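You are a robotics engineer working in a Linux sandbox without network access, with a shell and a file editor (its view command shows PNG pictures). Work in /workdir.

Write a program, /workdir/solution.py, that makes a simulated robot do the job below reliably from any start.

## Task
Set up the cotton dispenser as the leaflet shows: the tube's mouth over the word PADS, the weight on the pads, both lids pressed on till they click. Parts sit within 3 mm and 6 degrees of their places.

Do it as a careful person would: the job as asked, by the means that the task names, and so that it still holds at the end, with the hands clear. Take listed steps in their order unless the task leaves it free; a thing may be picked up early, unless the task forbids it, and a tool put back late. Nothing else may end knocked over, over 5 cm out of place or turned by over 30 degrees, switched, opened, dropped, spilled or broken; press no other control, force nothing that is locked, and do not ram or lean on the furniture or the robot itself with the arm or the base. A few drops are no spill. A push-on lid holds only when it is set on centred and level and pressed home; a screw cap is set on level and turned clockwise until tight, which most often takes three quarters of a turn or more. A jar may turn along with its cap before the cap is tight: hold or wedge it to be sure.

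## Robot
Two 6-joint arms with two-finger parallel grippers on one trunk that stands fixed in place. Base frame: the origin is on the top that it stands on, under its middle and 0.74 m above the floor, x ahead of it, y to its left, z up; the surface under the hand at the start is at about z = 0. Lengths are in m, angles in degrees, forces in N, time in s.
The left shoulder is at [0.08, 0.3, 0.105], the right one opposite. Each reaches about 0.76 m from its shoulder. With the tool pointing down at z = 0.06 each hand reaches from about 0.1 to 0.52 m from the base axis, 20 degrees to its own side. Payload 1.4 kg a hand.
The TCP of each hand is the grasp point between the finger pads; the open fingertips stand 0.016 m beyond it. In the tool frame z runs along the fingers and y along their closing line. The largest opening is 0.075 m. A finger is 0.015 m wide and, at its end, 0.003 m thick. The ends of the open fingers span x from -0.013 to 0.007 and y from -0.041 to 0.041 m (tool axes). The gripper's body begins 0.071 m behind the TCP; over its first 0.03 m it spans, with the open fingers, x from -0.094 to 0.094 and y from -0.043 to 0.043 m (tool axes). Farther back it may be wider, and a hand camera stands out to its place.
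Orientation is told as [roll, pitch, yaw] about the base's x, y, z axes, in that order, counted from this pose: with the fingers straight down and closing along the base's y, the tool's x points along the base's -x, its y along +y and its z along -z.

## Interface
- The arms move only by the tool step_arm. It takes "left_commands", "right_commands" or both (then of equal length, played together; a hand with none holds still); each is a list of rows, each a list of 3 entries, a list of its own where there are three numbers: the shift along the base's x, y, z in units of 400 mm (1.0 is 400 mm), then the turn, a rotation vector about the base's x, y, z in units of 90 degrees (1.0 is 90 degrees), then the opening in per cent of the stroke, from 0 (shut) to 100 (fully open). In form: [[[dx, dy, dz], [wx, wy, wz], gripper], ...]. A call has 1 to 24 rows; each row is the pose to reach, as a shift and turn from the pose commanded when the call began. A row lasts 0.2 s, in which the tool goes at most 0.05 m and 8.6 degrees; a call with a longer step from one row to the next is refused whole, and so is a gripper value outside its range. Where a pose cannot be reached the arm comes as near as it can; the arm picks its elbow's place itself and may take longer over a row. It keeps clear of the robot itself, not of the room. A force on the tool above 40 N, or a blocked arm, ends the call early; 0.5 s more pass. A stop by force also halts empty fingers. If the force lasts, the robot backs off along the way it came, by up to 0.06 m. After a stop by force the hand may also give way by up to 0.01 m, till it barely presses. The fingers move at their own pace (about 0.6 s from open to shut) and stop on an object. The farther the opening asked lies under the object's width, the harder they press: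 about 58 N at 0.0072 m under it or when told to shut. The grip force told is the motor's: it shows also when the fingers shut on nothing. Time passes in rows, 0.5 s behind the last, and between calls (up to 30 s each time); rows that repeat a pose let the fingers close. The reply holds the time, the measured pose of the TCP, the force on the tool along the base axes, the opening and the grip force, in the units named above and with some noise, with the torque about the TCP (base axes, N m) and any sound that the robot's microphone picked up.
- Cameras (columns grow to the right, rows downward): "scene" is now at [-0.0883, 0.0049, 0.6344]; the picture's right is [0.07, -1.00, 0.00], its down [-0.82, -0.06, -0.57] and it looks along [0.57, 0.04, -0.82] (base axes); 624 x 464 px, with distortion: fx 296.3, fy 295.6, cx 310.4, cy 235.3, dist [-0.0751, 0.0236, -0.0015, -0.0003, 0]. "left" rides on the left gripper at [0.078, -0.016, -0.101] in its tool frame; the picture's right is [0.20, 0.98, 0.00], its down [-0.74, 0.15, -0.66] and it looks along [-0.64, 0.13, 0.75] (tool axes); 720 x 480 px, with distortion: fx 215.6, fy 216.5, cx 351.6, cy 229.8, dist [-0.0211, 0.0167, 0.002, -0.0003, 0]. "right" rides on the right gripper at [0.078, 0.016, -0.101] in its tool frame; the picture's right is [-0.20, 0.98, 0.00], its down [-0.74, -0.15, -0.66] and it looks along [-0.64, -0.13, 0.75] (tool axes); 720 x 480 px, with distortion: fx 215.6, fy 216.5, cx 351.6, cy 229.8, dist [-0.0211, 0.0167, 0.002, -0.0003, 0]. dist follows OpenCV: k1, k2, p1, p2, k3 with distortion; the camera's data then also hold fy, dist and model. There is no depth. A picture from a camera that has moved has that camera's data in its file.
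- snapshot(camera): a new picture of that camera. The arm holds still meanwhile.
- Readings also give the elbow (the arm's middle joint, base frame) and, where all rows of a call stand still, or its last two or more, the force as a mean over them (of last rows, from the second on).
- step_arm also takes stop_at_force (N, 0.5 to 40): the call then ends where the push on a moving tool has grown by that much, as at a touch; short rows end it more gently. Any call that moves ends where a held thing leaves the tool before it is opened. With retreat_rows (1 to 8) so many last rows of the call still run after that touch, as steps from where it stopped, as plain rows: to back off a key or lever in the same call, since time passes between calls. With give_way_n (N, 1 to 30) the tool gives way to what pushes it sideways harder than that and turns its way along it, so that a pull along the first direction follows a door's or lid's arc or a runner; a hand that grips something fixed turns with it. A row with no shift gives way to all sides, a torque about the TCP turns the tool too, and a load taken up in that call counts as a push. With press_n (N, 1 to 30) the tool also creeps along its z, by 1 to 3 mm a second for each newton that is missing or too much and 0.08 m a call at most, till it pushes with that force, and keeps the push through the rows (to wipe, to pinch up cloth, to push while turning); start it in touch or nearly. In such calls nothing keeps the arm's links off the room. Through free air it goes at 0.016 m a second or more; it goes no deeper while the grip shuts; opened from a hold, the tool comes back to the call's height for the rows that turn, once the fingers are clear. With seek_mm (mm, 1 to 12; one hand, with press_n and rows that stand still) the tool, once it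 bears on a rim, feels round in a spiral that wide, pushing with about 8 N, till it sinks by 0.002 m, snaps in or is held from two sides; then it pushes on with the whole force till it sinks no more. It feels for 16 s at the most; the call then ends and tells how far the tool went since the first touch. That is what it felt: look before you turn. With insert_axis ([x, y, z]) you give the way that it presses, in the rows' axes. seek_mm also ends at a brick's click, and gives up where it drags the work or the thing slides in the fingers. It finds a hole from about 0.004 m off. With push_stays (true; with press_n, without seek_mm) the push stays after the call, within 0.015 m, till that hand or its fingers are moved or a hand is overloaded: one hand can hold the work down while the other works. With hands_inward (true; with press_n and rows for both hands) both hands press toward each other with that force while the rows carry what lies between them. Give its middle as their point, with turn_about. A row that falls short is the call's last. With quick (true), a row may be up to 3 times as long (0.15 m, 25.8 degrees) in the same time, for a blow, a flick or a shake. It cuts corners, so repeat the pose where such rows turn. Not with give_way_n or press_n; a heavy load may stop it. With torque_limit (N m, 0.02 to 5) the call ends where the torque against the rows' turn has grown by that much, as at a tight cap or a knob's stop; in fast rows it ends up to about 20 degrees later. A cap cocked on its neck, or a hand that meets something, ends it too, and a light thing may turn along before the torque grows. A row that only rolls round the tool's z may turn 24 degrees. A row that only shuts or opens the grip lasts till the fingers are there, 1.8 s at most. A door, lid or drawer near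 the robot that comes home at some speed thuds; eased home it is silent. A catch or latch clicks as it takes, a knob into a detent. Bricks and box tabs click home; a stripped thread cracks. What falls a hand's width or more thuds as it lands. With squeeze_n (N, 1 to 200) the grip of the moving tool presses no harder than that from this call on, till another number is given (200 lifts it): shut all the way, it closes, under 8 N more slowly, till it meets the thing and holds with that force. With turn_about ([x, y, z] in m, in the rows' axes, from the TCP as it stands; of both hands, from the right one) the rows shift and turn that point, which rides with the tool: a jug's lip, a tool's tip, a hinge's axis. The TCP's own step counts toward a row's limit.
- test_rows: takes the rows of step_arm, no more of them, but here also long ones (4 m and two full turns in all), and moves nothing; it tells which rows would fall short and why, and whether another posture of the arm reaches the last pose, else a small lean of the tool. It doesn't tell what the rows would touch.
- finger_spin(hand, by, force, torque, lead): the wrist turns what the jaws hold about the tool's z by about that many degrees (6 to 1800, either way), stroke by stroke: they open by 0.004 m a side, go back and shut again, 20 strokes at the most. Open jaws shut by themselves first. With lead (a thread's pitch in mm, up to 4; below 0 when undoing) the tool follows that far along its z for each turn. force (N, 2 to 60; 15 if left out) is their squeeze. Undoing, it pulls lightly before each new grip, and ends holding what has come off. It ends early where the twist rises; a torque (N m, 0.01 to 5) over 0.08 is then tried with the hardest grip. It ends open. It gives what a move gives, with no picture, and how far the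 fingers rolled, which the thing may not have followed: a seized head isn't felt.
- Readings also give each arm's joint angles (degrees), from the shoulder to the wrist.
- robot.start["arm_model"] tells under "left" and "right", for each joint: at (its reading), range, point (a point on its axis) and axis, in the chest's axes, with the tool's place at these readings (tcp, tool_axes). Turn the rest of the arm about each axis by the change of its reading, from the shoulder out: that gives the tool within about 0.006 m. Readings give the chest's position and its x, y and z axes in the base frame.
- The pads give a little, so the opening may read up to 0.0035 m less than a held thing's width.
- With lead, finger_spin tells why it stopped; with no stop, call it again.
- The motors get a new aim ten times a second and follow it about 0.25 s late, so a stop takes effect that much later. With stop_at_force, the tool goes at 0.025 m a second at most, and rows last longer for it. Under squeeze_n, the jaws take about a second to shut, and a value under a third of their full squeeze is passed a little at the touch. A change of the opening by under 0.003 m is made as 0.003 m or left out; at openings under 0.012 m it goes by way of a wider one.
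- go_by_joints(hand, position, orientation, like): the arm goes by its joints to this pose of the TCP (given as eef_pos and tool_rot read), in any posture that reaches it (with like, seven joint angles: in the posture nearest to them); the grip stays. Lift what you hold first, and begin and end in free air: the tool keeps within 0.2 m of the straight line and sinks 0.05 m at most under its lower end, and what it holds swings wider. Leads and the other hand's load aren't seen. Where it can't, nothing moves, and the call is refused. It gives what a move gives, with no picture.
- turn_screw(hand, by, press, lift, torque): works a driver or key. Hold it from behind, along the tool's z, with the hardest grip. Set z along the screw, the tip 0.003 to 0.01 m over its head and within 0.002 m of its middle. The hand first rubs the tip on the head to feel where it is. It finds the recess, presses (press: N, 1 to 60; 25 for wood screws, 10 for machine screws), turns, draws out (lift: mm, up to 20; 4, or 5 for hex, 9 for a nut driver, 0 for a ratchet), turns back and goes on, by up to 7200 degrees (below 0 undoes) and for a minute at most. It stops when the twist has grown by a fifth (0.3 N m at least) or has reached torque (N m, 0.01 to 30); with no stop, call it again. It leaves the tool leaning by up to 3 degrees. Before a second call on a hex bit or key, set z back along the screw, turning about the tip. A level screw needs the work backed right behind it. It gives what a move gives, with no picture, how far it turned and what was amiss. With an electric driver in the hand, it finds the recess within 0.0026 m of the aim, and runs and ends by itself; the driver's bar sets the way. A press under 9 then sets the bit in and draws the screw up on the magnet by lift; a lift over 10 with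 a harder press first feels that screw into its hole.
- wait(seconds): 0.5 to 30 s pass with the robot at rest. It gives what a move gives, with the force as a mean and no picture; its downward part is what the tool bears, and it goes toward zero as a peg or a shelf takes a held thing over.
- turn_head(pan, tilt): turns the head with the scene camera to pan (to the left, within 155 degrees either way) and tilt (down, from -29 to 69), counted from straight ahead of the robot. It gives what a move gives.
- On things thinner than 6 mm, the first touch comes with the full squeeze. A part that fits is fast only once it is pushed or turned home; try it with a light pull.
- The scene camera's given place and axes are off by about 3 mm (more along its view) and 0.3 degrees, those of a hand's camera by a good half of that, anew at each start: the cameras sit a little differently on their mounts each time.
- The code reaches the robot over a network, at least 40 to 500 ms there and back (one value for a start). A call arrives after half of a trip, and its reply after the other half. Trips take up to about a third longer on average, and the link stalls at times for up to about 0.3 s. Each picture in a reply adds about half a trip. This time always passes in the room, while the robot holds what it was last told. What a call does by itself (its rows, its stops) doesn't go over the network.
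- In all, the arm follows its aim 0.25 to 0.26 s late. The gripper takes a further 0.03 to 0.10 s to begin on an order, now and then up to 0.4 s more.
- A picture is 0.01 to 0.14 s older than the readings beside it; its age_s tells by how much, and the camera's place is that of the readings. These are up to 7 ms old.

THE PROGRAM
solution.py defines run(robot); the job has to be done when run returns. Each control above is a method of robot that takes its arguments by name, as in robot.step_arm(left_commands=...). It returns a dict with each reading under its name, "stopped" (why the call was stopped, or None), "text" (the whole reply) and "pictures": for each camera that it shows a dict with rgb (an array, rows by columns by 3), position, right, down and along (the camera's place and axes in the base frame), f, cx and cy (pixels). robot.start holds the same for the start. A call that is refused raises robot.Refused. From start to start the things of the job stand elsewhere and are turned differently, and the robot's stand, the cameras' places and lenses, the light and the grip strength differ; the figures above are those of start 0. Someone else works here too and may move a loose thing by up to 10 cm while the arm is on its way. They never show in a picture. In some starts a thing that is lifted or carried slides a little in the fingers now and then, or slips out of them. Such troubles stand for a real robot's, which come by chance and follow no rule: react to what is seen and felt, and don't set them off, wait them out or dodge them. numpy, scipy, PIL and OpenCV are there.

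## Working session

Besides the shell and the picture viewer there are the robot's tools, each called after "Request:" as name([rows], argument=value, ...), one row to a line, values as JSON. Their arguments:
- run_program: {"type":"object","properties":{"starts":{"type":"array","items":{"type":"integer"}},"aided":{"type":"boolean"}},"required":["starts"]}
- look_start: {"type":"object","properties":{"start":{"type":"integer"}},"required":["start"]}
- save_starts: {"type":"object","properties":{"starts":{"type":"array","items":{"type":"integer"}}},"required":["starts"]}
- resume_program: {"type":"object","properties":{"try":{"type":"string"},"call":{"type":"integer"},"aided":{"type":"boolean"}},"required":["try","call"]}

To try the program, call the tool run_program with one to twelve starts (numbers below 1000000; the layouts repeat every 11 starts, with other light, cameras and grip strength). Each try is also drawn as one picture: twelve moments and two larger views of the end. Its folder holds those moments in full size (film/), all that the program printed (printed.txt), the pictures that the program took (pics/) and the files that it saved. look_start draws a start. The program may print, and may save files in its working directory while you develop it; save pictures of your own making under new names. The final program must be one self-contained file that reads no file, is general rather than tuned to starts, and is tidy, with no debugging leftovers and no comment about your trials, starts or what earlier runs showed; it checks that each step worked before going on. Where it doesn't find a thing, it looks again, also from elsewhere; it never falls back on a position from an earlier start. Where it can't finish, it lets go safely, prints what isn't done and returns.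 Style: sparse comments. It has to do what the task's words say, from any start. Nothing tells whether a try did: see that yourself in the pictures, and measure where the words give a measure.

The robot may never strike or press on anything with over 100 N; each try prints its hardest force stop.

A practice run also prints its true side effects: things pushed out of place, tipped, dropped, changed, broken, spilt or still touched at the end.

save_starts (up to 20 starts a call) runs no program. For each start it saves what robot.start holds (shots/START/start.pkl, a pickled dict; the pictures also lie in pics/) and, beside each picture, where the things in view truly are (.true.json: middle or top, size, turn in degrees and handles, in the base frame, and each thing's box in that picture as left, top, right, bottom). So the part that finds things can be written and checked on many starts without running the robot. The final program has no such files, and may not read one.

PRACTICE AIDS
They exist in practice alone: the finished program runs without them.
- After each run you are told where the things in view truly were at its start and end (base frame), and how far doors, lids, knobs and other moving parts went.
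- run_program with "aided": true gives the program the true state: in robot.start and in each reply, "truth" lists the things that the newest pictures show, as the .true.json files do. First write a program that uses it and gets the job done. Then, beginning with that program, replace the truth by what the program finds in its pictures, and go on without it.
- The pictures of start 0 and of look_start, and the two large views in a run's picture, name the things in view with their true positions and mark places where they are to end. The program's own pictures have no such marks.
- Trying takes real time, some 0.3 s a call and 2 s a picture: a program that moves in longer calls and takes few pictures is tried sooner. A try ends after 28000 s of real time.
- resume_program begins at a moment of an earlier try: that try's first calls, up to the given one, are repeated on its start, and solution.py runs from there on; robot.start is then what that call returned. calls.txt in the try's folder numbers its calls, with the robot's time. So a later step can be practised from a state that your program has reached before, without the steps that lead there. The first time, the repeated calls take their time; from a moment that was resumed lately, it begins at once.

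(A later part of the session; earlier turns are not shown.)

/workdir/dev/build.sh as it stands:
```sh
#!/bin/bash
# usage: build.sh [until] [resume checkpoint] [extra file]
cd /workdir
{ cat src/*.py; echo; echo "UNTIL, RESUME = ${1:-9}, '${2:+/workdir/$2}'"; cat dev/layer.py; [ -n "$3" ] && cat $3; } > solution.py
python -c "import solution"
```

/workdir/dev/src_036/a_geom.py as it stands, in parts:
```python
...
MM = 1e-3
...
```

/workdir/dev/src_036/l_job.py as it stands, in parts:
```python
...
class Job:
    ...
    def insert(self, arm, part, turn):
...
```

```bash
cd /workdir; python - <<'E'
import sys; sys.path.insert(0,'dev'); from ed import sub
sub('l_', "if arm.opening == 0 and arm.width > 3 * MM:", "if arm.opening == 0:")
E
cat src/e_kin.py src/f_world.py; cat dev/smoke.py; python dev/smoke.py
```

```text
# ---------------------------------------------------------------- kinematics

# Joints: swing, shoulder, elbow, wrist pitch, wrist tilt, roll. With all at zero the upper arm
# stands upright, the forearm points ahead and the tool down.
LIMITS = np.array([[-148, -88, -70, -178, -88, -118], [148, 118, 85, -2, 88, 118]]) * DEG
AXES = (2, 1, 1, 1, 0, 2)
LINKS = np.array([[20, 0, 0], [0, 0, 264], [245, 0, 60], [0, 0, -73.9], [0, 0, 0], [-44, 0, -166.3]]) * MM
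ROOTS = {hand: np.array([0.06, 0.3 * side, 0.105]) for hand, side in SIDES.items()}


def skeleton(hand, q):
    """Tool pose, joint positions and joint axes; q may be a stack of postures."""
    R, p = np.eye(3), ROOTS[hand] + 0 * q[..., :3]
    points, axes = [], []
    for i, axis in enumerate(AXES):
        R = R @ spin(axis, q[..., i])
        points.append(p)
        axes.append(R[..., axis])
        p = p + R @ LINKS[i]
    return frame(p, R @ DOWN), np.stack(points, -2), np.stack(axes, -2)


def forward(hand, q):
    return skeleton(hand, q)[0]


def inverse(hand, T):
    """Posture for a tool pose, or a stack of them; the elbow is past its limit where it is too far."""
    R = T[..., :3, :3] @ DOWN
    wrist = T[..., :3, 3] - R @ LINKS[5] - ROOTS[hand]
    swing = np.arctan2(wrist[..., 1], wrist[..., 0])
    R = spin(2, -swing) @ R
    pitch = np.arctan2(R[..., 0, 2], R[..., 2, 2])
    x = np.hypot(wrist[..., 0], wrist[..., 1]) - LINKS[0, 0] - LINKS[3, 2] * np.sin(pitch)
    z = wrist[..., 2] - LINKS[3, 2] * np.cos(pitch)
    upper, fore, span = LINKS[1, 2], np.linalg.norm(LINKS[2]), np.hypot(x, z)
    bend = np.arccos(np.clip((span ** 2 - upper ** 2 - fore ** 2) / (2 * upper * fore), -1, 1))
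    shoulder = np.arctan2(x, z) - np.arctan2(fore * np.sin(bend), upper + fore * np.cos(bend))
    elbow = bend - np.arctan2(*LINKS[2, ::2])
    return np.stack([swing, shoulder, elbow, pitch - shoulder - elbow,
                     -np.arcsin(np.clip(R[..., 1, 2], -1, 1)), np.arctan2(R[..., 1, 0], R[..., 1, 1])], -1)


def jacobian(hand, q, point):
    """Motion of a point of the tool, and the tool's turn, per turn of each joint."""
    T, points, axes = skeleton(hand, q)
    return np.c_[np.cross(axes, apply(T, point) - points), axes].T


def leeway(q):
    """Angle left to the nearest joint limit."""
    return np.minimum(q - LIMITS[0], LIMITS[1] - q).min(-1)


# ---------------------------------------------------------------- the robot's own shape

STROKE = 75 * MM
TIP = np.array([0, 0, 16 * MM])
FINGER_OUTLINE = np.array([[5.4, 24.4, -50.5], [5.4, 8, -11.3], [5, 3.5, 16], [5, 0.7, 16], [-5.5, 0.7, 16.3],
                           [-18.5, 0.7, 2.5], [-51, 2.8, -33.7]])
FINGER_ROOT = np.array([[6, 25, -70], [6, 0, -70], [-75, 0, -60], [-75, 25, -60]])
BRACKET = np.array(list(product((-32, 32), (-38, 38), (-24, 60)))) * MM  # of the upper arm, round the shoulder
UPPER_ARM = slice(-5, None)  # among the balls


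def fingers(points, width):
    """A finger's points (mm, y from its inner face) on both jaws."""
    return [(points + [0, width / MM / 2, 0]) * [1, side, 1] for side in (-1, 1)]


def finger_shape(width):
    shape = Shape(3)
    for side, P in zip((-1, 1), fingers(FINGER_OUTLINE, width)):
        for k in range(len(P) - 1):
            shape.line(P[k], P[k + 1], (0, side * np.sign(k - 2), -(k == 2)), BRIGHT)
    return shape


def gripper_hulls(width):
    """Convex pieces of the gripper as its own camera sees it."""
    pieces = fingers(FINGER_OUTLINE[1:6], width) + fingers(np.r_[FINGER_OUTLINE[[0, 1, 5]], FINGER_ROOT], width)
    return [P * MM for P in pieces + [np.array(list(product((6, -94), (-45, 45), (-60, -130))))]]


def balls(hand, q, width):
    """Centres (for a stack of postures) and radii of balls that fill the arm and the gripper."""
    finger = np.array([[3, 2, 14], [-3, 2, 14], [3, 4, 2], [-15, 3, 2], [3, 6, -11], [-27, 5, -11], [3, 12, -25],
                       [-18, 12, -25], [-40, 10, -25], [3, 20, -42], [-26, 20, -42], [-55, 18, -42]])
    groups = [(np.vstack(fingers(finger, width)), 2),
              (np.vstack(fingers(np.array([[x, 14, -58] for x in (-6, -31, -56, -81)]), width)), 13),
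              ([(x, y, -75) for x in (-9, -44, -79) for y in (-29, 0, 29)], 17),
              ([(-44, 0, z) for z in (-110, -145, -180)], 36),
              ([(84, -17 * SIDES[hand], -109), (30, -8 * SIDES[hand], -120)], 29)]
    T, joints, axes = skeleton(hand, q)
    _, shoulder, elbow, wrist, hinge, _ = joints.swapaxes(0, 1)
    knuckle = elbow + spin(2, q[:, 0]) @ spin(1, q[:, 1] + q[:, 2]) @ (UP * LINKS[2])
    links = [hinge + 0.065 * axes[:, 4], *np.linspace(wrist, knuckle, 6), *np.linspace(elbow, shoulder, 5, False)]
    centres = np.concatenate([apply(T, np.vstack([P for P, _ in groups]) * MM), np.stack(links, 1)], 1)
    return centres, np.array([r for P, r in groups for _ in P] + [45] * len(links)) * MM


def elbow_room(hand, q, width):
    """Distance left, for a stack of postures, till the robot holds the hand off its own body."""
    y, side = width / MM / 2, SIDES[hand]
    spots = np.array([(x, s * (y + out), z, r) for s in (-1, 1)
                      for x, out, z, r in ((-7, 10, -66, 13), (-60, 10, -66, 13), (0, 2, 14, 2))]
                     + [(86, -21 * side, -127, 9), (61, -11 * side, -130, 6)]) * MM
    T, joints, _ = skeleton(hand, q)
    P = apply(T, spots[:, :3])
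    foot, out, upper = P - ROOTS[hand] * [1, 1, 0], P - joints[:, [1]], unit(joints[:, [2]] - joints[:, [1]])
    offsets = [np.maximum(np.abs(foot) - [0, 0, 0.12], 0), np.maximum(np.abs(foot) - [0.007, 0.085, 0.043], 0),
               out - upper * (out * upper).sum(-1, keepdims=True).clip(0), P * [1, 1, 0]]
    gaps = np.linalg.norm(offsets, axis=-1) - np.reshape([0.065, 0.042, 0.053, 0.06], (4, 1, 1))
    return (gaps - spots[:, 3]).min((0, 2))


# ---------------------------------------------------------------- where everything is

class World:
    """Kalman filter over a tree of poses: the parts, the cameras, and the arms with their errors."""

    WANDER = sigmas(1.0, 1.0, 0.25, 0.25)

    def __init__(self):
        self.slot, self.parent, self.told, self.value = {}, {}, {}, {}
        self.posture, self.heading = {}, {}
        self.cov = np.zeros((0, 0))
        self.put('scene', np.eye(4), sigmas(3.5, 7, 0.35, 0.35))

    def add_arm(self, hand, q, mount):
        self.posture[hand], self.heading[hand], self.told[hand] = q, np.zeros(6), mount
        self.put((hand, 'zero'), np.zeros(6), np.array([1.2, 1.2, 1.2, 2.2, 2.2, 2.2]) * DEG)
        self.put((hand, 'play'), np.array([-0.2, 0, 0, 0, -0.2, -0.1]) * DEG, np.full(6, 0.1 * DEG))
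        self.put((hand, 'root'), frame(ROOTS[hand]), sigmas(7, 6, 0.7, 0.7))
        self.put((hand, 'tool'), np.eye(4), self.WANDER, (hand, 'root'))
        self.put(hand, np.eye(4), sigmas(1.8, 3.5, 0.2, 0.2), (hand, 'tool'))

    def put(self, key, value, sigma, parent=None):
        if key not in self.slot:
            self.slot[key] = slice(len(self.cov), len(self.cov) + 6)
            self.cov = np.pad(self.cov, (0, 6))
        i = self.slot[key]
        self.cov[i] = self.cov[:, i] = 0
        self.cov[i, i] = np.diag(sigma ** 2)
        self.parent[key], self.value[key] = parent, value

    def forget(self, part):
        self.value.pop(part, None)
        self.parent[part] = None

    def save(self):
        return dict(self.slot), dict(self.parent), dict(self.value), self.cov.copy()

    def restore(self, saved):
        self.slot, self.parent, self.value, self.cov = (item.copy() for item in saved)

    def parts(self):
        return [key for key in self.value if isinstance(key, Part)]

    def offset(self, hand):
        return self.value[hand, 'zero'] + self.value[hand, 'play'] * self.heading[hand]

    def chain(self, key):
        """A pose in the base frame, and its twist per error of the state."""
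        if key is None:
            return np.eye(4), np.zeros((6, len(self.cov)))
        T, J = self.chain(self.parent[key])
        if isinstance(key, tuple) and key[1] == 'tool':
            hand = key[0]
            tool, points, axes = skeleton(hand, self.posture[hand] + self.offset(hand))
            T = T @ frame(-ROOTS[hand])
            J[:, self.slot[hand, 'zero']] = adjoint(T) @ np.c_[np.cross(points, axes), axes].T
            J[:, self.slot[hand, 'play']] = J[:, self.slot[hand, 'zero']] * self.heading[hand]
            T = T @ tool
        T = T @ self.told.get(key, np.eye(4)) @ self.value[key]
        J[:, self.slot[key]] = adjoint(T)
        return T, J

    def pose(self, key):
        return self.chain(key)[0]

    def middle(self, part):
        return apply(self.pose(part), UP * part.height / 2)

    def relative(self, base, key):
        (A, Ja), (B, Jb) = self.chain(base), self.chain(key)
        return inv(A) @ B, adjoint(inv(B)) @ (Jb - Ja)

    def stand(self, hand):
        return self.value[hand, 'root'] @ frame(-ROOTS[hand])

    def aim(self, hand, T):
        """The joint readings with which the tool truly is at T."""
        return inverse(hand, inv(self.stand(hand)) @ T @ inv(self.value[hand, 'tool'])) - self.offset(hand)

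    def reach(self, hand, q):
        return self.stand(hand) @ forward(hand, q + self.offset(hand)) @ self.value[hand, 'tool']

    def move(self, hand, q, heading):
        """New joint readings; the error that the arm's model leaves over fades with the way gone."""
        key = hand, 'tool'
        keep, i = np.exp(-np.linalg.norm(q - self.posture[hand]) / (50 * DEG)), self.slot[key]
        self.value[key] = twist(keep * untwist(self.value[key]))
        self.cov[i] *= keep
        self.cov[:, i] *= keep
        self.cov[i, i] += np.diag(self.WANDER ** 2) * (1 - keep ** 2)
        self.posture[hand], self.heading[hand] = q, heading

    def jolt(self, key, sigma, height=0.0):
        """Covariance of a disturbance along the base's axes, about a point on the part's axis."""
        A = adjoint(frame(UP * height, self.pose(key)[:3, :3].T))
        return A * sigma ** 2 @ A.T

    def loosen(self, key, cov):
        self.cov[self.slot[key], self.slot[key]] += cov

    def attach(self, key, parent):
        self.value[key], H = self.relative(parent, key)
        self.parent[key] = parent
        self.cov[self.slot[key]] = H @ self.cov
        self.cov[:, self.slot[key]] = self.cov @ H.T

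    def update(self, H, info, pull, floor=0.0):
        gain = self.cov @ H.T @ np.linalg.inv(np.eye(len(H)) + info @ (H @ self.cov @ H.T + floor))
        step = gain @ pull
        self.cov -= gain @ info @ H @ self.cov
        self.cov = (self.cov + self.cov.T) / 2
        for key, value in self.value.items():
            d = step[self.slot[key]]
            self.value[key] = value + d if value.ndim == 1 else value @ twist(d)

    def assume(self, base, key, T, sigma):
        """Takes in that the pose of key on base is T, within sigma."""
        M, H = self.relative(base, key)
        self.update(H, np.diag(sigma ** -2), untwist(inv(M) @ T) / sigma ** 2)


exec(open('/workdir/dev/rb.py').read())
P=[r for r in recs('027_start33') if r['kind']=='pic']
j=job_at(P[0]);v=j.sight.prepare(view_of(P[0]));j.sight.take=lambda c:v;j.scout.find=lambda p:None;j.scout.view_of=lambda *a,**k:v
j.scout.survey();print([p.name for p in j.world.parts()])
j.scout.review('scene');o=j.planner.next_move(TUBE);j.planner.viewpoint(SIDES,np.array([.3,0,0]))
j.planner.route(o.arm,j.world.aim(o.arm.hand,raised(j.world.pose(TUBE)@o.grasp,.05)));print('smoke ok')
['leaflet', 'leaflet', 'block', 'toner', 'bud sheaf', 'round lid', 'square lid', 'pad stack', 'tube', 'weight']
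smoke ok
```

```bash
cd /workdir; cat > dev/clean.sh <<'E'
#!/bin/bash
cd /workdir
cat src/*.py | sed -e :a -e '/^\n*$/{$d;N;ba' -e '}' > solution.py
python -c "import solution" && wc solution.py && awk 'length>125' solution.py; md5sum solution.py
E
chmod +x dev/clean.sh; dev/clean.sh; rm -rf dev/src_037; cp -r src dev/src_037
```

```text
 1914 12052 94482 solution.py
e6050b69f113ec3a45df743ddf51fe87  solution.py
```

Request:
run_program(starts=[110,111,112,113,114,115,116,117,118,119,120])

```text
start 110: the program ran to its end; ended at 571 s after 315 calls; force stops 0; side effects: none; picture: runs/037_start110/film.png
truly, at the start (base frame, m): dispenser block middle [0.355, 0.114, 0.014], turned -121.0 degrees; pad tube middle [0.324, 0.285, 0.059], turned -24.0 degrees; cotton pad stack middle [0.234, 0.347, 0.033], turned -112.0 degrees; steel weight middle [0.168, 0.183, 0.012], turned -74.0 degrees; square bud jar middle [0.499, -0.148, 0.044], turned -88.0 degrees; cotton bud sheaf middle [0.426, -0.297, 0.037], turned -82.0 degrees; toner bottle middle [0.511, -0.257, 0.053], turned -64.0 degrees; round bamboo lid middle [0.158, 0.347, 0.014], turned -84.0 degrees; square bamboo lid middle [0.207, -0.197, 0.014], turned -89.0 degrees; wipe drawer middle [0.445, -0.372, 0.015], turned -89.0 degrees; wipe drawer middle [0.29, -0.37, 0.015], turned -92.0 degrees; wipe drawer middle [0.285, -0.46, 0.015], turned -88.0 degrees; dispenser leaflet middle [0.595, 0.116, 0.133], turned -93.0 degrees; green unit frame middle [0.388, -0.555, 0.059], turned -90.0 degrees; drawer unit leaflet middle [0.599, -0.645, 0.133], turned -90.0 degrees
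truly, at the end (base frame, m): dispenser block middle [0.355, 0.114, 0.014], turned -121.0 degrees; pad tube middle [0.386, 0.167, 0.073], turned -121.0 degrees; cotton pad stack middle [0.386, 0.168, 0.065], turned -166.0 degrees; steel weight middle [0.386, 0.167, 0.109], turned -75.0 degrees; square bud jar middle [0.352, 0.109, 0.058], turned -30.0 degrees; cotton bud sheaf middle [0.351, 0.108, 0.056], turned -30.0 degrees; toner bottle middle [0.321, 0.057, 0.067], turned -123.0 degrees; round bamboo lid middle [0.386, 0.167, 0.139], turned 170.0 degrees; square bamboo lid middle [0.352, 0.109, 0.109], turned -30.0 degrees

start 111: the program ran to its end; ended at 664 s after 378 calls; force stops 0; side effects: none; picture: runs/037_start111/film.png
truly, at the start (base frame, m): dispenser block middle [0.371, 0.115, 0.014], turned -105.0 degrees; pad tube middle [0.374, 0.288, 0.059], turned -59.0 degrees; cotton pad stack middle [0.482, 0.385, 0.033], turned -92.0 degrees; steel weight middle [0.252, 0.285, 0.012], turned -95.0 degrees; square bud jar middle [0.465, -0.215, 0.044], turned -93.0 degrees; cotton bud sheaf middle [0.341, -0.254, 0.037], turned -84.0 degrees; toner bottle middle [0.519, -0.291, 0.053], turned -71.0 degrees; round bamboo lid middle [0.244, 0.366, 0.014], turned -123.0 degrees; square bamboo lid middle [0.211, -0.216, 0.014], turned -116.0 degrees; wipe drawer middle [0.445, -0.372, 0.015], turned -89.0 degrees; wipe drawer middle [0.29, -0.37, 0.015], turned -92.0 degrees; wipe drawer middle [0.285, -0.46, 0.015], turned -88.0 degrees; green unit frame middle [0.388, -0.555, 0.059], turned -90.0 degrees; dispenser leaflet middle [0.58, 0.046, 0.133], turned -93.0 degrees; drawer unit leaflet middle [0.599, -0.645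, 0.133], turned -90.0 degrees
truly, at the end (base frame, m): dispenser block middle [0.371, 0.115, 0.014], turned -105.0 degrees; pad tube middle [0.386, 0.175, 0.073], turned -104.0 degrees; cotton pad stack middle [0.387, 0.175, 0.065], turned -121.0 degrees; steel weight middle [0.385, 0.176, 0.109], turned -124.0 degrees; square bud jar middle [0.369, 0.109, 0.058], turned -14.0 degrees; cotton bud sheaf middle [0.369, 0.109, 0.056], turned -47.0 degrees; toner bottle middle [0.354, 0.052, 0.067], turned -107.0 degrees; round bamboo lid middle [0.386, 0.175, 0.139], turned -175.0 degrees; square bamboo lid middle [0.369, 0.109, 0.109], turned -14.0 degrees
Setback: no arm can bring the weight to its place.

start 112: the program ran to its end; ended at 593 s after 331 calls; force stops 0; side effects: none; picture: runs/037_start112/film.png
truly, at the start (base frame, m): dispenser block middle [0.321, 0.108, 0.014], turned -58.0 degrees; pad tube middle [0.284, 0.283, 0.059], turned -20.0 degrees; cotton pad stack middle [0.27, 0.399, 0.033], turned -83.0 degrees; steel weight middle [0.18, 0.232, 0.012], turned -78.0 degrees; square bud jar middle [0.403, -0.173, 0.044], turned -67.0 degrees; cotton bud sheaf middle [0.342, -0.294, 0.037], turned -120.0 degrees; toner bottle middle [0.454, -0.24, 0.053], turned -91.0 degrees; round bamboo lid middle [0.182, 0.365, 0.014], turned -102.0 degrees; square bamboo lid middle [0.172, -0.106, 0.014], turned -106.0 degrees; wipe drawer middle [0.445, -0.372, 0.015], turned -89.0 degrees; wipe drawer middle [0.29, -0.37, 0.015], turned -92.0 degrees; wipe drawer middle [0.285, -0.46, 0.015], turned -88.0 degrees; green unit frame middle [0.388, -0.555, 0.059], turned -90.0 degrees; dispenser leaflet middle [0.582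, 0.02, 0.133], turned -90.0 degrees; drawer unit leaflet middle [0.599, -0.645, 0.133], turned -90.0 degrees
truly, at the end (base frame, m): dispenser block middle [0.321, 0.108, 0.014], turned -58.0 degrees; pad tube middle [0.288, 0.161, 0.073], turned -58.0 degrees; cotton pad stack middle [0.29, 0.16, 0.065], turned -126.0 degrees; steel weight middle [0.287, 0.161, 0.109], turned -106.0 degrees; square bud jar middle [0.325, 0.103, 0.058], turned 33.0 degrees; cotton bud sheaf middle [0.325, 0.102, 0.056], turned -27.0 degrees; toner bottle middle [0.356, 0.052, 0.067], turned -59.0 degrees; round bamboo lid middle [0.288, 0.161, 0.139], turned 170.0 degrees; square bamboo lid middle [0.325, 0.103, 0.109], turned 33.0 degrees

start 113: the program ran to its end; ended at 847 s after 469 calls; force stops 0; side effects: none; picture: runs/037_start113/film.png
truly, at the start (base frame, m): dispenser block middle [0.342, 0.216, 0.014], turned -88.0 degrees; pad tube middle [0.39, 0.401, 0.059], turned -28.0 degrees; cotton pad stack middle [0.475, 0.393, 0.033], turned -104.0 degrees; steel weight middle [0.186, 0.322, 0.012], turned -54.0 degrees; square bud jar middle [0.358, -0.143, 0.044], turned -87.0 degrees; cotton bud sheaf middle [0.236, -0.147, 0.037], turned -112.0 degrees; toner bottle middle [0.483, -0.199, 0.053], turned -84.0 degrees; square bamboo lid middle [0.25, 0.011, 0.014], turned -84.0 degrees; wipe drawer middle [0.445, -0.272, 0.015], turned -89.0 degrees; wipe drawer middle [0.29, -0.27, 0.015], turned -92.0 degrees; wipe drawer middle [0.285, -0.36, 0.015], turned -88.0 degrees; green unit frame middle [0.388, -0.455, 0.059], turned -90.0 degrees; dispenser leaflet middle [0.548, 0.113, 0.133], turned -85.0 degrees; drawer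 unit leaflet middle [0.599, -0.545, 0.133], turned -90.0 degrees
truly, at the end (base frame, m): dispenser block middle [0.342, 0.216, 0.014], turned -88.0 degrees; pad tube middle [0.34, 0.278, 0.073], turned -88.0 degrees; cotton pad stack middle [0.34, 0.277, 0.065], turned -60.0 degrees; steel weight middle [0.34, 0.278, 0.109], turned -104.0 degrees; square bud jar middle [0.342, 0.211, 0.058], turned -87.0 degrees; cotton bud sheaf middle [0.342, 0.21, 0.056], turned -62.0 degrees; toner bottle middle [0.344, 0.15, 0.067], turned -89.0 degrees; round bamboo lid middle [0.34, 0.278, 0.139], turned 165.0 degrees; square bamboo lid middle [0.342, 0.211, 0.109], turned 3.0 degrees
Setback: the round lid is not where it was.
Setback: something holds the right arm back.
Setback: something holds the right arm back.

start 114: the program ran to its end; ended at 640 s after 304 calls; force stops 0; side effects: none; picture: runs/037_start114/film.png
truly, at the start (base frame, m): dispenser block middle [0.376, 0.125, 0.014], turned -66.0 degrees; pad tube middle [0.397, 0.295, 0.059], turned -47.0 degrees; cotton pad stack middle [0.335, 0.408, 0.033], turned -104.0 degrees; steel weight middle [0.178, 0.172, 0.012], turned -69.0 degrees; square bud jar middle [0.392, -0.145, 0.044], turned -131.0 degrees; cotton bud sheaf middle [0.263, -0.163, 0.037], turned -111.0 degrees; toner bottle middle [0.442, -0.278, 0.053], turned -95.0 degrees; round bamboo lid middle [0.252, 0.294, 0.014], turned -105.0 degrees; square bamboo lid middle [0.161, -0.125, 0.014], turned -91.0 degrees; wipe drawer middle [0.445, -0.372, 0.015], turned -89.0 degrees; wipe drawer middle [0.29, -0.37, 0.015], turned -92.0 degrees; wipe drawer middle [0.285, -0.46, 0.015], turned -88.0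 degrees; dispenser leaflet middle [0.587, 0.097, 0.133], turned -91.0 degrees; green unit frame middle [0.388, -0.555, 0.059], turned -90.0 degrees; drawer unit leaflet middle [0.599, -0.645, 0.133], turned -90.0 degrees
truly, at the end (base frame, m): dispenser block middle [0.376, 0.125, 0.014], turned -66.0 degrees; pad tube middle [0.35, 0.182, 0.073], turned -66.0 degrees; cotton pad stack middle [0.35, 0.182, 0.065], turned -133.0 degrees; steel weight middle [0.35, 0.182, 0.109], turned -59.0 degrees; square bud jar middle [0.379, 0.119, 0.058], turned -65.0 degrees; cotton bud sheaf middle [0.379, 0.119, 0.056], turned -69.0 degrees; toner bottle middle [0.402, 0.064, 0.067], turned -68.0 degrees; round bamboo lid middle [0.35, 0.182, 0.139], turned -140.0 degrees; square bamboo lid middle [0.379, 0.119, 0.109], turned 25.0 degrees

start 115: the program ran to its end; ended at 585 s after 340 calls; force stops 0; side effects: none; picture: runs/037_start115/film.png
truly, at the start (base frame, m): dispenser block middle [0.335, 0.129, 0.014], turned -97.0 degrees; pad tube middle [0.359, 0.29, 0.059], turned -52.0 degrees; cotton pad stack middle [0.271, 0.336, 0.033], turned -90.0 degrees; steel weight middle [0.164, 0.279, 0.012], turned -51.0 degrees; square bud jar middle [0.344, -0.148, 0.044], turned -88.0 degrees; cotton bud sheaf middle [0.357, -0.246, 0.037], turned -96.0 degrees; toner bottle middle [0.442, -0.249, 0.053], turned -63.0 degrees; square bamboo lid middle [0.142, -0.063, 0.014], turned -90.0 degrees; wipe drawer middle [0.395, -0.372, 0.015], turned -89.0 degrees; wipe drawer middle [0.24, -0.37, 0.015], turned -92.0 degrees; wipe drawer middle [0.235, -0.46, 0.015], turned -88.0 degrees; green unit frame middle [0.338, -0.555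, 0.059], turned -90.0 degrees; dispenser leaflet middle [0.529, 0.033, 0.133], turned -93.0 degrees; drawer unit leaflet middle [0.549, -0.645, 0.133], turned -90.0 degrees
truly, at the end (base frame, m): dispenser block middle [0.335, 0.129, 0.014], turned -97.0 degrees; pad tube middle [0.341, 0.19, 0.073], turned -97.0 degrees; cotton pad stack middle [0.341, 0.191, 0.065], turned -120.0 degrees; steel weight middle [0.341, 0.191, 0.109], turned -103.0 degrees; square bud jar middle [0.334, 0.124, 0.058], turned -6.0 degrees; cotton bud sheaf middle [0.334, 0.123, 0.056], turned -43.0 degrees; toner bottle middle [0.326, 0.063, 0.067], turned -98.0 degrees; round bamboo lid middle [0.341, 0.19, 0.139], turned -175.0 degrees; square bamboo lid middle [0.334, 0.124, 0.109], turned -7.0 degrees

start 116: the program ran to its end; ended at 622 s after 340 calls; force stops 0; side effects: none; picture: runs/037_start116/film.png
truly, at the start (base frame, m): dispenser block middle [0.386, 0.102, 0.014], turned -98.0 degrees; pad tube middle [0.376, 0.277, 0.059], turned -47.0 degrees; cotton pad stack middle [0.339, 0.415, 0.033], turned -74.0 degrees; steel weight middle [0.177, 0.238, 0.012], turned -91.0 degrees; square bud jar middle [0.385, -0.144, 0.044], turned -80.0 degrees; cotton bud sheaf middle [0.416, -0.295, 0.037], turned -59.0 degrees; toner bottle middle [0.505, -0.193, 0.053], turned -54.0 degrees; round bamboo lid middle [0.232, 0.362, 0.014], turned -112.0 degrees; square bamboo lid middle [0.28, -0.154, 0.014], turned -54.0 degrees; wipe drawer middle [0.445, -0.372, 0.015], turned -89.0 degrees; wipe drawer middle [0.29, -0.37, 0.015], turned -92.0 degrees; wipe drawer middle [0.285, -0.46, 0.015], turned -88.0 degrees; green unit frame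 middle [0.388, -0.555, 0.059], turned -90.0 degrees; dispenser leaflet middle [0.581, 0.127, 0.133], turned -91.0 degrees; drawer unit leaflet middle [0.599, -0.645, 0.133], turned -90.0 degrees
truly, at the end (base frame, m): dispenser block middle [0.386, 0.102, 0.014], turned -98.0 degrees; pad tube middle [0.394, 0.163, 0.073], turned -98.0 degrees; cotton pad stack middle [0.393, 0.162, 0.065], turned 173.0 degrees; steel weight middle [0.394, 0.162, 0.109], turned -121.0 degrees; square bud jar middle [0.385, 0.096, 0.058], turned -8.0 degrees; cotton bud sheaf middle [0.385, 0.096, 0.056], turned 2.0 degrees; toner bottle middle [0.377, 0.037, 0.067], turned -100.0 degrees; round bamboo lid middle [0.394, 0.163, 0.139], turned -180.0 degrees; square bamboo lid middle [0.385, 0.096, 0.109], turned -7.0 degrees

start 117: the program ran to its end; ended at 850 s after 447 calls; force stops 0; side effects: none; picture: runs/037_start117/film.png
truly, at the start (base frame, m): dispenser block middle [0.26, 0.273, 0.014], turned -98.0 degrees; pad tube middle [0.423, 0.445, 0.059], turned -75.0 degrees; cotton pad stack middle [0.443, 0.526, 0.033], turned -89.0 degrees; steel weight middle [0.136, 0.383, 0.012], turned -62.0 degrees; square bud jar middle [0.377, 0.034, 0.044], turned -82.0 degrees; cotton bud sheaf middle [0.157, -0.078, 0.037], turned -119.0 degrees; toner bottle middle [0.365, -0.134, 0.053], turned -108.0 degrees; round bamboo lid middle [0.231, 0.459, 0.014], turned -114.0 degrees; square bamboo lid middle [0.12, 0.003, 0.014], turned -80.0 degrees; wipe drawer middle [0.395, -0.222, 0.015], turned -89.0 degrees; green unit frame middle [0.338, -0.405, 0.059], turned -90.0 degrees; wipe drawer middle [0.235, -0.31, 0.015], turned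 -88.0 degrees; wipe drawer middle [0.24, -0.22, 0.015], turned -92.0 degrees; drawer unit leaflet middle [0.549, -0.495, 0.133], turned -90.0 degrees
truly, at the end (base frame, m): dispenser block middle [0.26, 0.273, 0.014], turned -98.0 degrees; pad tube middle [0.268, 0.335, 0.073], turned -97.0 degrees; cotton pad stack middle [0.268, 0.335, 0.065], turned -110.0 degrees; steel weight middle [0.267, 0.335, 0.109], turned -130.0 degrees; square bud jar middle [0.26, 0.267, 0.058], turned -8.0 degrees; cotton bud sheaf middle [0.259, 0.265, 0.056], turned -7.0 degrees; toner bottle middle [0.251, 0.207, 0.067], turned -97.0 degrees; round bamboo lid middle [0.268, 0.336, 0.14], turned -145.0 degrees; square bamboo lid middle [0.26, 0.267, 0.109], turned -8.0 degrees
Setback: the right arm was stopped (stopped in row 7 (right hand): the held thing left the tool; the commanded pose is now the measured one).

start 118: the program ran to its end; ended at 663 s after 318 calls; force stops 0; side effects: none; picture: runs/037_start118/film.png
truly, at the start (base frame, m): dispenser block middle [0.297, 0.122, 0.014], turned -59.0 degrees; pad tube middle [0.36, 0.294, 0.059], turned -78.0 degrees; cotton pad stack middle [0.325, 0.404, 0.033], turned -63.0 degrees; steel weight middle [0.256, 0.283, 0.012], turned -93.0 degrees; square bud jar middle [0.472, -0.101, 0.044], turned -97.0 degrees; cotton bud sheaf middle [0.314, -0.282, 0.037], turned -113.0 degrees; toner bottle middle [0.454, -0.233, 0.053], turned -85.0 degrees; round bamboo lid middle [0.166, 0.307, 0.014], turned -82.0 degrees; square bamboo lid middle [0.333, -0.173, 0.014], turned -52.0 degrees; wipe drawer middle [0.445, -0.372, 0.015], turned -89.0 degrees; wipe drawer middle [0.29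, -0.37, 0.015], turned -92.0 degrees; dispenser leaflet middle [0.556, 0.182, 0.133], turned -89.0 degrees; wipe drawer middle [0.285, -0.46, 0.015], turned -88.0 degrees; green unit frame middle [0.388, -0.555, 0.059], turned -90.0 degrees; drawer unit leaflet middle [0.599, -0.645, 0.133], turned -90.0 degrees
truly, at the end (base frame, m): dispenser block middle [0.297, 0.122, 0.014], turned -59.0 degrees; pad tube middle [0.264, 0.176, 0.073], turned -59.0 degrees; cotton pad stack middle [0.265, 0.175, 0.065], turned -175.0 degrees; steel weight middle [0.264, 0.176, 0.109], turned -122.0 degrees; square bud jar middle [0.299, 0.118, 0.058], turned 31.0 degrees; cotton bud sheaf middle [0.299, 0.117, 0.056], turned -27.0 degrees; toner bottle middle [0.33, 0.066, 0.067], turned -60.0 degrees; round bamboo lid middle [0.264, 0.176, 0.139], turned -17.0 degrees; square bamboo lid middle [0.299, 0.118, 0.109], turned -60.0 degrees
Setback: the round lid is not where it was.

start 119: the program ran to its end; ended at 672 s after 330 calls; force stops 0; side effects: none; picture: runs/037_start119/film.png
truly, at the start (base frame, m): dispenser block middle [0.39, 0.106, 0.014], turned -81.0 degrees; pad tube middle [0.458, 0.313, 0.059], turned -52.0 degrees; cotton pad stack middle [0.269, 0.415, 0.033], turned -114.0 degrees; steel weight middle [0.206, 0.197, 0.012], turned -128.0 degrees; square bud jar middle [0.424, -0.131, 0.044], turned -115.0 degrees; cotton bud sheaf middle [0.198, -0.226, 0.037], turned -75.0 degrees; toner bottle middle [0.448, -0.254, 0.053], turned -84.0 degrees; round bamboo lid middle [0.162, 0.31, 0.014], turned -76.0 degrees; square bamboo lid middle [0.255, -0.121, 0.014], turned -101.0 degrees; wipe drawer middle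 [0.445, -0.372, 0.015], turned -89.0 degrees; wipe drawer middle [0.29, -0.37, 0.015], turned -92.0 degrees; wipe drawer middle [0.285, -0.46, 0.015], turned -88.0 degrees; green unit frame middle [0.388, -0.555, 0.059], turned -90.0 degrees; dispenser leaflet middle [0.594, 0.025, 0.133], turned -88.0 degrees; drawer unit leaflet middle [0.599, -0.645, 0.133], turned -90.0 degrees
truly, at the end (base frame, m): dispenser block middle [0.39, 0.106, 0.014], turned -81.0 degrees; pad tube middle [0.381, 0.166, 0.073], turned -82.0 degrees; cotton pad stack middle [0.38, 0.165, 0.065], turned 142.0 degrees; steel weight middle [0.38, 0.166, 0.109], turned -134.0 degrees; square bud jar middle [0.392, 0.099, 0.058], turned -81.0 degrees; cotton bud sheaf middle [0.393, 0.099, 0.056], turned -1.0 degrees; toner bottle middle [0.4, 0.041, 0.067], turned -83.0 degrees; round bamboo lid middle [0.381, 0.166, 0.139], turned -150.0 degrees; square bamboo lid middle [0.392, 0.099, 0.109], turned 10.0 degrees

start 120: the program ran to its end; ended at 590 s after 328 calls; force stops 0; side effects: none; picture: runs/037_start120/film.png
truly, at the start (base frame, m): dispenser block middle [0.282, 0.125, 0.014], turned -93.0 degrees; pad tube middle [0.407, 0.309, 0.059], turned -85.0 degrees; cotton pad stack middle [0.415, 0.411, 0.033], turned -81.0 degrees; steel weight middle [0.205, 0.303, 0.012], turned -117.0 degrees; square bud jar middle [0.344, -0.14, 0.044], turned -95.0 degrees; cotton bud sheaf middle [0.145, -0.234, 0.037], turned -104.0 degrees; toner bottle middle [0.359, -0.217, 0.053], turned -65.0 degrees; round bamboo lid middle [0.217, 0.417, 0.014], turned -52.0 degrees; square bamboo lid middle [0.199, -0.135, 0.014], turned -54.0 degrees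; wipe drawer middle [0.395, -0.322, 0.015], turned -89.0 degrees; wipe drawer middle [0.24, -0.32, 0.015], turned -92.0 degrees; wipe drawer middle [0.235, -0.41, 0.015], turned -88.0 degrees; green unit frame middle [0.338, -0.505, 0.059], turned -90.0 degrees; dispenser leaflet middle [0.525, 0.03, 0.133], turned -97.0 degrees; drawer unit leaflet middle [0.549, -0.595, 0.133], turned -90.0 degrees
truly, at the end (base frame, m): dispenser block middle [0.282, 0.125, 0.014], turned -93.0 degrees; pad tube middle [0.285, 0.188, 0.073], turned -94.0 degrees; cotton pad stack middle [0.286, 0.187, 0.065], turned -130.0 degrees; steel weight middle [0.284, 0.187, 0.109], turned 179.0 degrees; square bud jar middle [0.281, 0.119, 0.058], turned -3.0 degrees; cotton bud sheaf middle [0.282, 0.118, 0.056], turned -63.0 degrees; toner bottle middle [0.279, 0.059, 0.067], turned -94.0 degrees; round bamboo lid middle [0.285, 0.188, 0.139], turned -165.0 degrees; square bamboo lid middle [0.281, 0.119, 0.109], turned -3.0 degrees
Setback: the round lid is not where it was.
```

```bash
cd /workdir; ls runs/037_start113 runs/037_start113/film; ls runs/037_start113/pics | wc -l; head -c 1500 runs/037_start113/calls.txt; echo; cat runs/037_start113/printed.txt | cut -c1-300
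```

```text
runs/037_start113:
calls.txt
film
film.png
pics
printed.txt
solution.py

runs/037_start113/film:
00_0s.png
01_61s.png
02_96s.png
03_141s.png
04_192s.png
05_259s.png
06_342s.png
07_455s.png
08_588s.png
09_681s.png
10_753s.png
11_847s.png
202
1 4.6 s step_arm
2 9.3 s step_arm
3 9.4 s snapshot
4 40.5 s step_arm
5 40.8 s test_rows
6 45.2 s step_arm
7 45.4 s snapshot
8 46.6 s test_rows
9 49.0 s step_arm
10 49.1 s snapshot
11 51.0 s step_arm
12 51.2 s test_rows
13 56.0 s step_arm
14 56.2 s test_rows
15 61.5 s step_arm
16 61.6 s snapshot
17 62.5 s test_rows
18 66.3 s step_arm
19 66.5 s snapshot
20 67.2 s test_rows
21 71.0 s step_arm
22 71.2 s snapshot
23 75.2 s test_rows
24 79.6 s step_arm
25 79.7 s snapshot
26 87.0 s test_rows
27 89.2 s step_arm
28 89.4 s snapshot
29 90.3 s snapshot
30 91.4 s test_rows
31 96.2 s step_arm
32 96.4 s test_rows
33 100.9 s step_arm
34 101.0 s snapshot
35 104.2 s step_arm
36 104.4 s snapshot
37 106.7 s step_arm
38 108.8 s step_arm
39 109.8 s step_arm
40 112.5 s step_arm
41 112.7 s test_rows
42 117.5 s step_arm
43 117.7 s snapshot
44 119.9 s step_arm
45 121.7 s step_arm
46 123.6 s step_arm
47 125.4 s step_arm
48 127.3 s step_arm
49 129.1 s step_arm
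50 130.9 s step_arm
51 131.1 s snapshot
52 133.2 s step_arm
53 135.1 s step_arm
54 136.9 s step_arm
55 137.1 s snapshot
56 139.2 s step_arm
57 141.1 s step_arm
58 142.9 s step_arm
59 144.8 s step_arm
60 144.9 s snapshot
61 147.1 s step_arm
62 149.5 s step_arm
63 149.7 s snapshot
64 151.2 s step_arm
65 153.7 s step_arm
66 153.8 s snapshot
67 154.2 s snapshot
68 156.0 s step_arm
69 156.2 s test_rows
70 159.9 s step_arm
71 160.0 s snapshot
72 162.8 s step_arm
73 162.9 s snapshot
74 165.0 s step_arm
75 166.9 s step_arm
76 168.7 s step_arm
77 171.4 s s
Setback: the round lid is not where it was.
Setback: something holds the right arm back.
Setback: something holds the right arm back.
```

View /workdir/runs/037_start113/film.png

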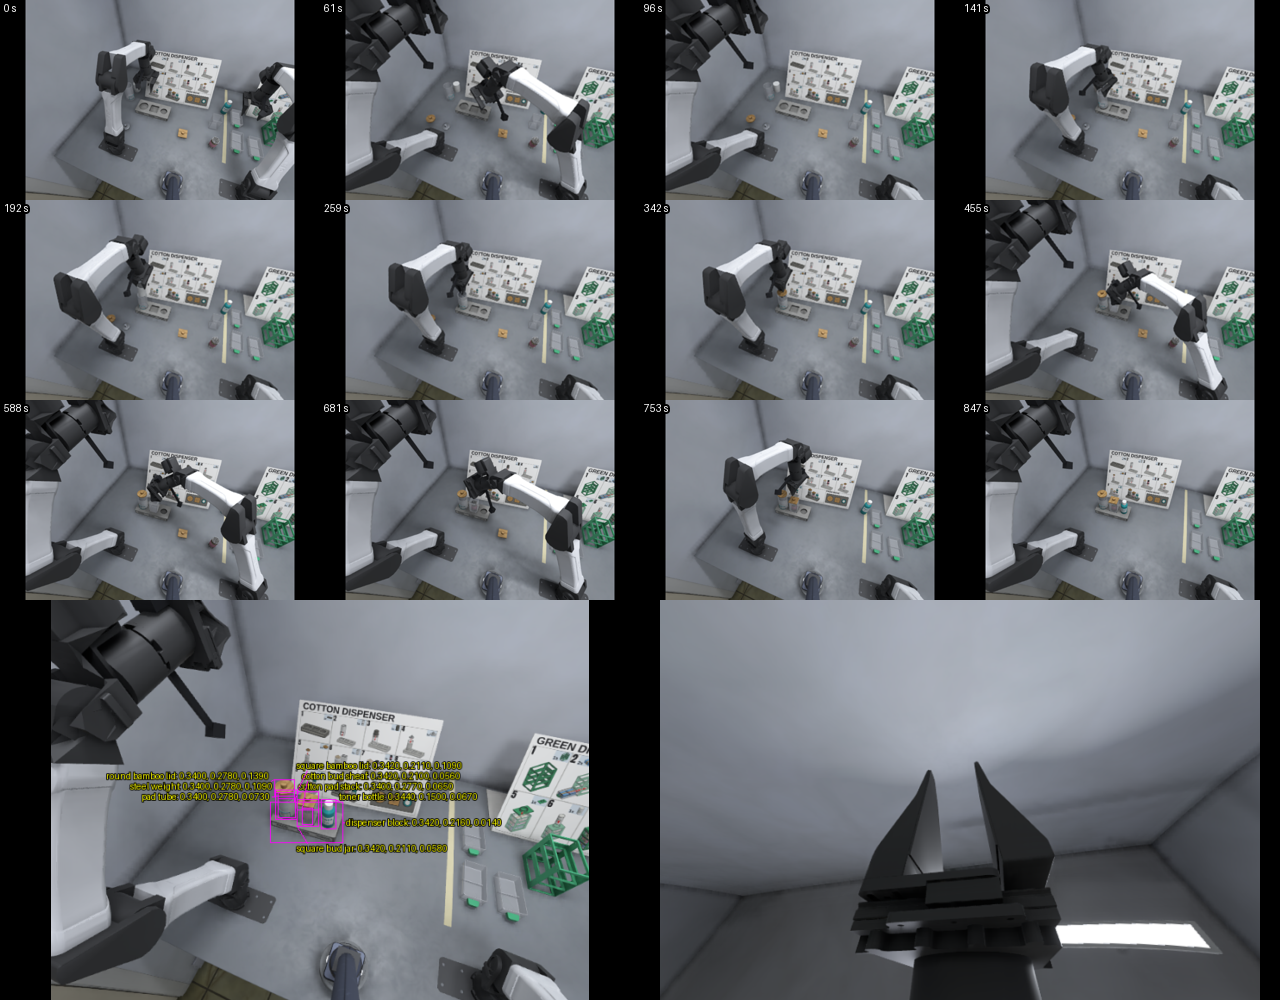

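```bash
cd /workdir; cp solution.py dev/baseline_037.py; echo "D.most = 12; D.cap = 3300" > /tmp/x.py; dev/build.sh 9 "" /tmp/x.py
```

```text
(no output)
```

Request:
run_program(starts=[111,113], aided=true)

```text
start 111: the program ran to its end; ended at 585 s after 336 calls; force stops 0; side effects: none; picture: runs/038_start111/film.png
truly, at the start (base frame, m): dispenser block middle [0.371, 0.115, 0.014], turned -105.0 degrees; pad tube middle [0.374, 0.288, 0.059], turned -59.0 degrees; cotton pad stack middle [0.482, 0.385, 0.033], turned -92.0 degrees; steel weight middle [0.252, 0.285, 0.012], turned -95.0 degrees; square bud jar middle [0.465, -0.215, 0.044], turned -93.0 degrees; cotton bud sheaf middle [0.341, -0.254, 0.037], turned -84.0 degrees; toner bottle middle [0.519, -0.291, 0.053], turned -71.0 degrees; round bamboo lid middle [0.244, 0.366, 0.014], turned -123.0 degrees; square bamboo lid middle [0.211, -0.216, 0.014], turned -116.0 degrees; wipe drawer middle [0.445, -0.372, 0.015], turned -89.0 degrees; wipe drawer middle [0.29, -0.37, 0.015], turned -92.0 degrees; wipe drawer middle [0.285, -0.46, 0.015], turned -88.0 degrees; green unit frame middle [0.388, -0.555, 0.059], turned -90.0 degrees; dispenser leaflet middle [0.58, 0.046, 0.133], turned -93.0 degrees; drawer unit leaflet middle [0.599, -0.645, 0.133], turned -90.0 degrees
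truly, at the end (base frame, m): dispenser block middle [0.371, 0.115, 0.014], turned -105.0 degrees; pad tube middle [0.386, 0.175, 0.073], turned -101.0 degrees; cotton pad stack middle [0.386, 0.176, 0.065], turned -119.0 degrees; steel weight middle [0.386, 0.175, 0.109], turned -128.0 degrees; square bud jar middle [0.369, 0.109, 0.058], turned -14.0 degrees; cotton bud sheaf middle [0.369, 0.109, 0.056], turned -38.0 degrees; toner bottle middle [0.354, 0.051, 0.067], turned -106.0 degrees; round bamboo lid middle [0.386, 0.175, 0.139], turned -170.0 degrees; square bamboo lid middle [0.369, 0.109, 0.109], turned -14.0 degrees

start 113: the program ran to its end; ended at 633 s after 339 calls; force stops 0; side effects: none; picture: runs/038_start113/film.png
truly, at the start (base frame, m): dispenser block middle [0.342, 0.216, 0.014], turned -88.0 degrees; pad tube middle [0.39, 0.401, 0.059], turned -28.0 degrees; cotton pad stack middle [0.475, 0.393, 0.033], turned -104.0 degrees; steel weight middle [0.186, 0.322, 0.012], turned -54.0 degrees; square bud jar middle [0.358, -0.143, 0.044], turned -87.0 degrees; cotton bud sheaf middle [0.236, -0.147, 0.037], turned -112.0 degrees; toner bottle middle [0.483, -0.199, 0.053], turned -84.0 degrees; square bamboo lid middle [0.25, 0.011, 0.014], turned -84.0 degrees; wipe drawer middle [0.445, -0.272, 0.015], turned -89.0 degrees; wipe drawer middle [0.29, -0.27, 0.015], turned -92.0 degrees; wipe drawer middle [0.285, -0.36, 0.015], turned -88.0 degrees; green unit frame middle [0.388, -0.455, 0.059], turned -90.0 degrees; dispenser leaflet middle [0.548, 0.113, 0.133], turned -85.0 degrees; drawer unit leaflet middle [0.599, -0.545, 0.133], turned -90.0 degrees
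truly, at the end (base frame, m): dispenser block middle [0.342, 0.216, 0.014], turned -88.0 degrees; pad tube middle [0.34, 0.278, 0.073], turned -88.0 degrees; cotton pad stack middle [0.339, 0.277, 0.065], turned -170.0 degrees; steel weight middle [0.341, 0.278, 0.109], turned -105.0 degrees; square bud jar middle [0.342, 0.21, 0.058], turned -88.0 degrees; cotton bud sheaf middle [0.342, 0.21, 0.056], turned -64.0 degrees; toner bottle middle [0.343, 0.15, 0.067], turned -89.0 degrees; round bamboo lid middle [0.34, 0.278, 0.139], turned -158.0 degrees; square bamboo lid middle [0.342, 0.21, 0.109], turned 2.0 degrees
Setback: the square lid is not where it was.
```

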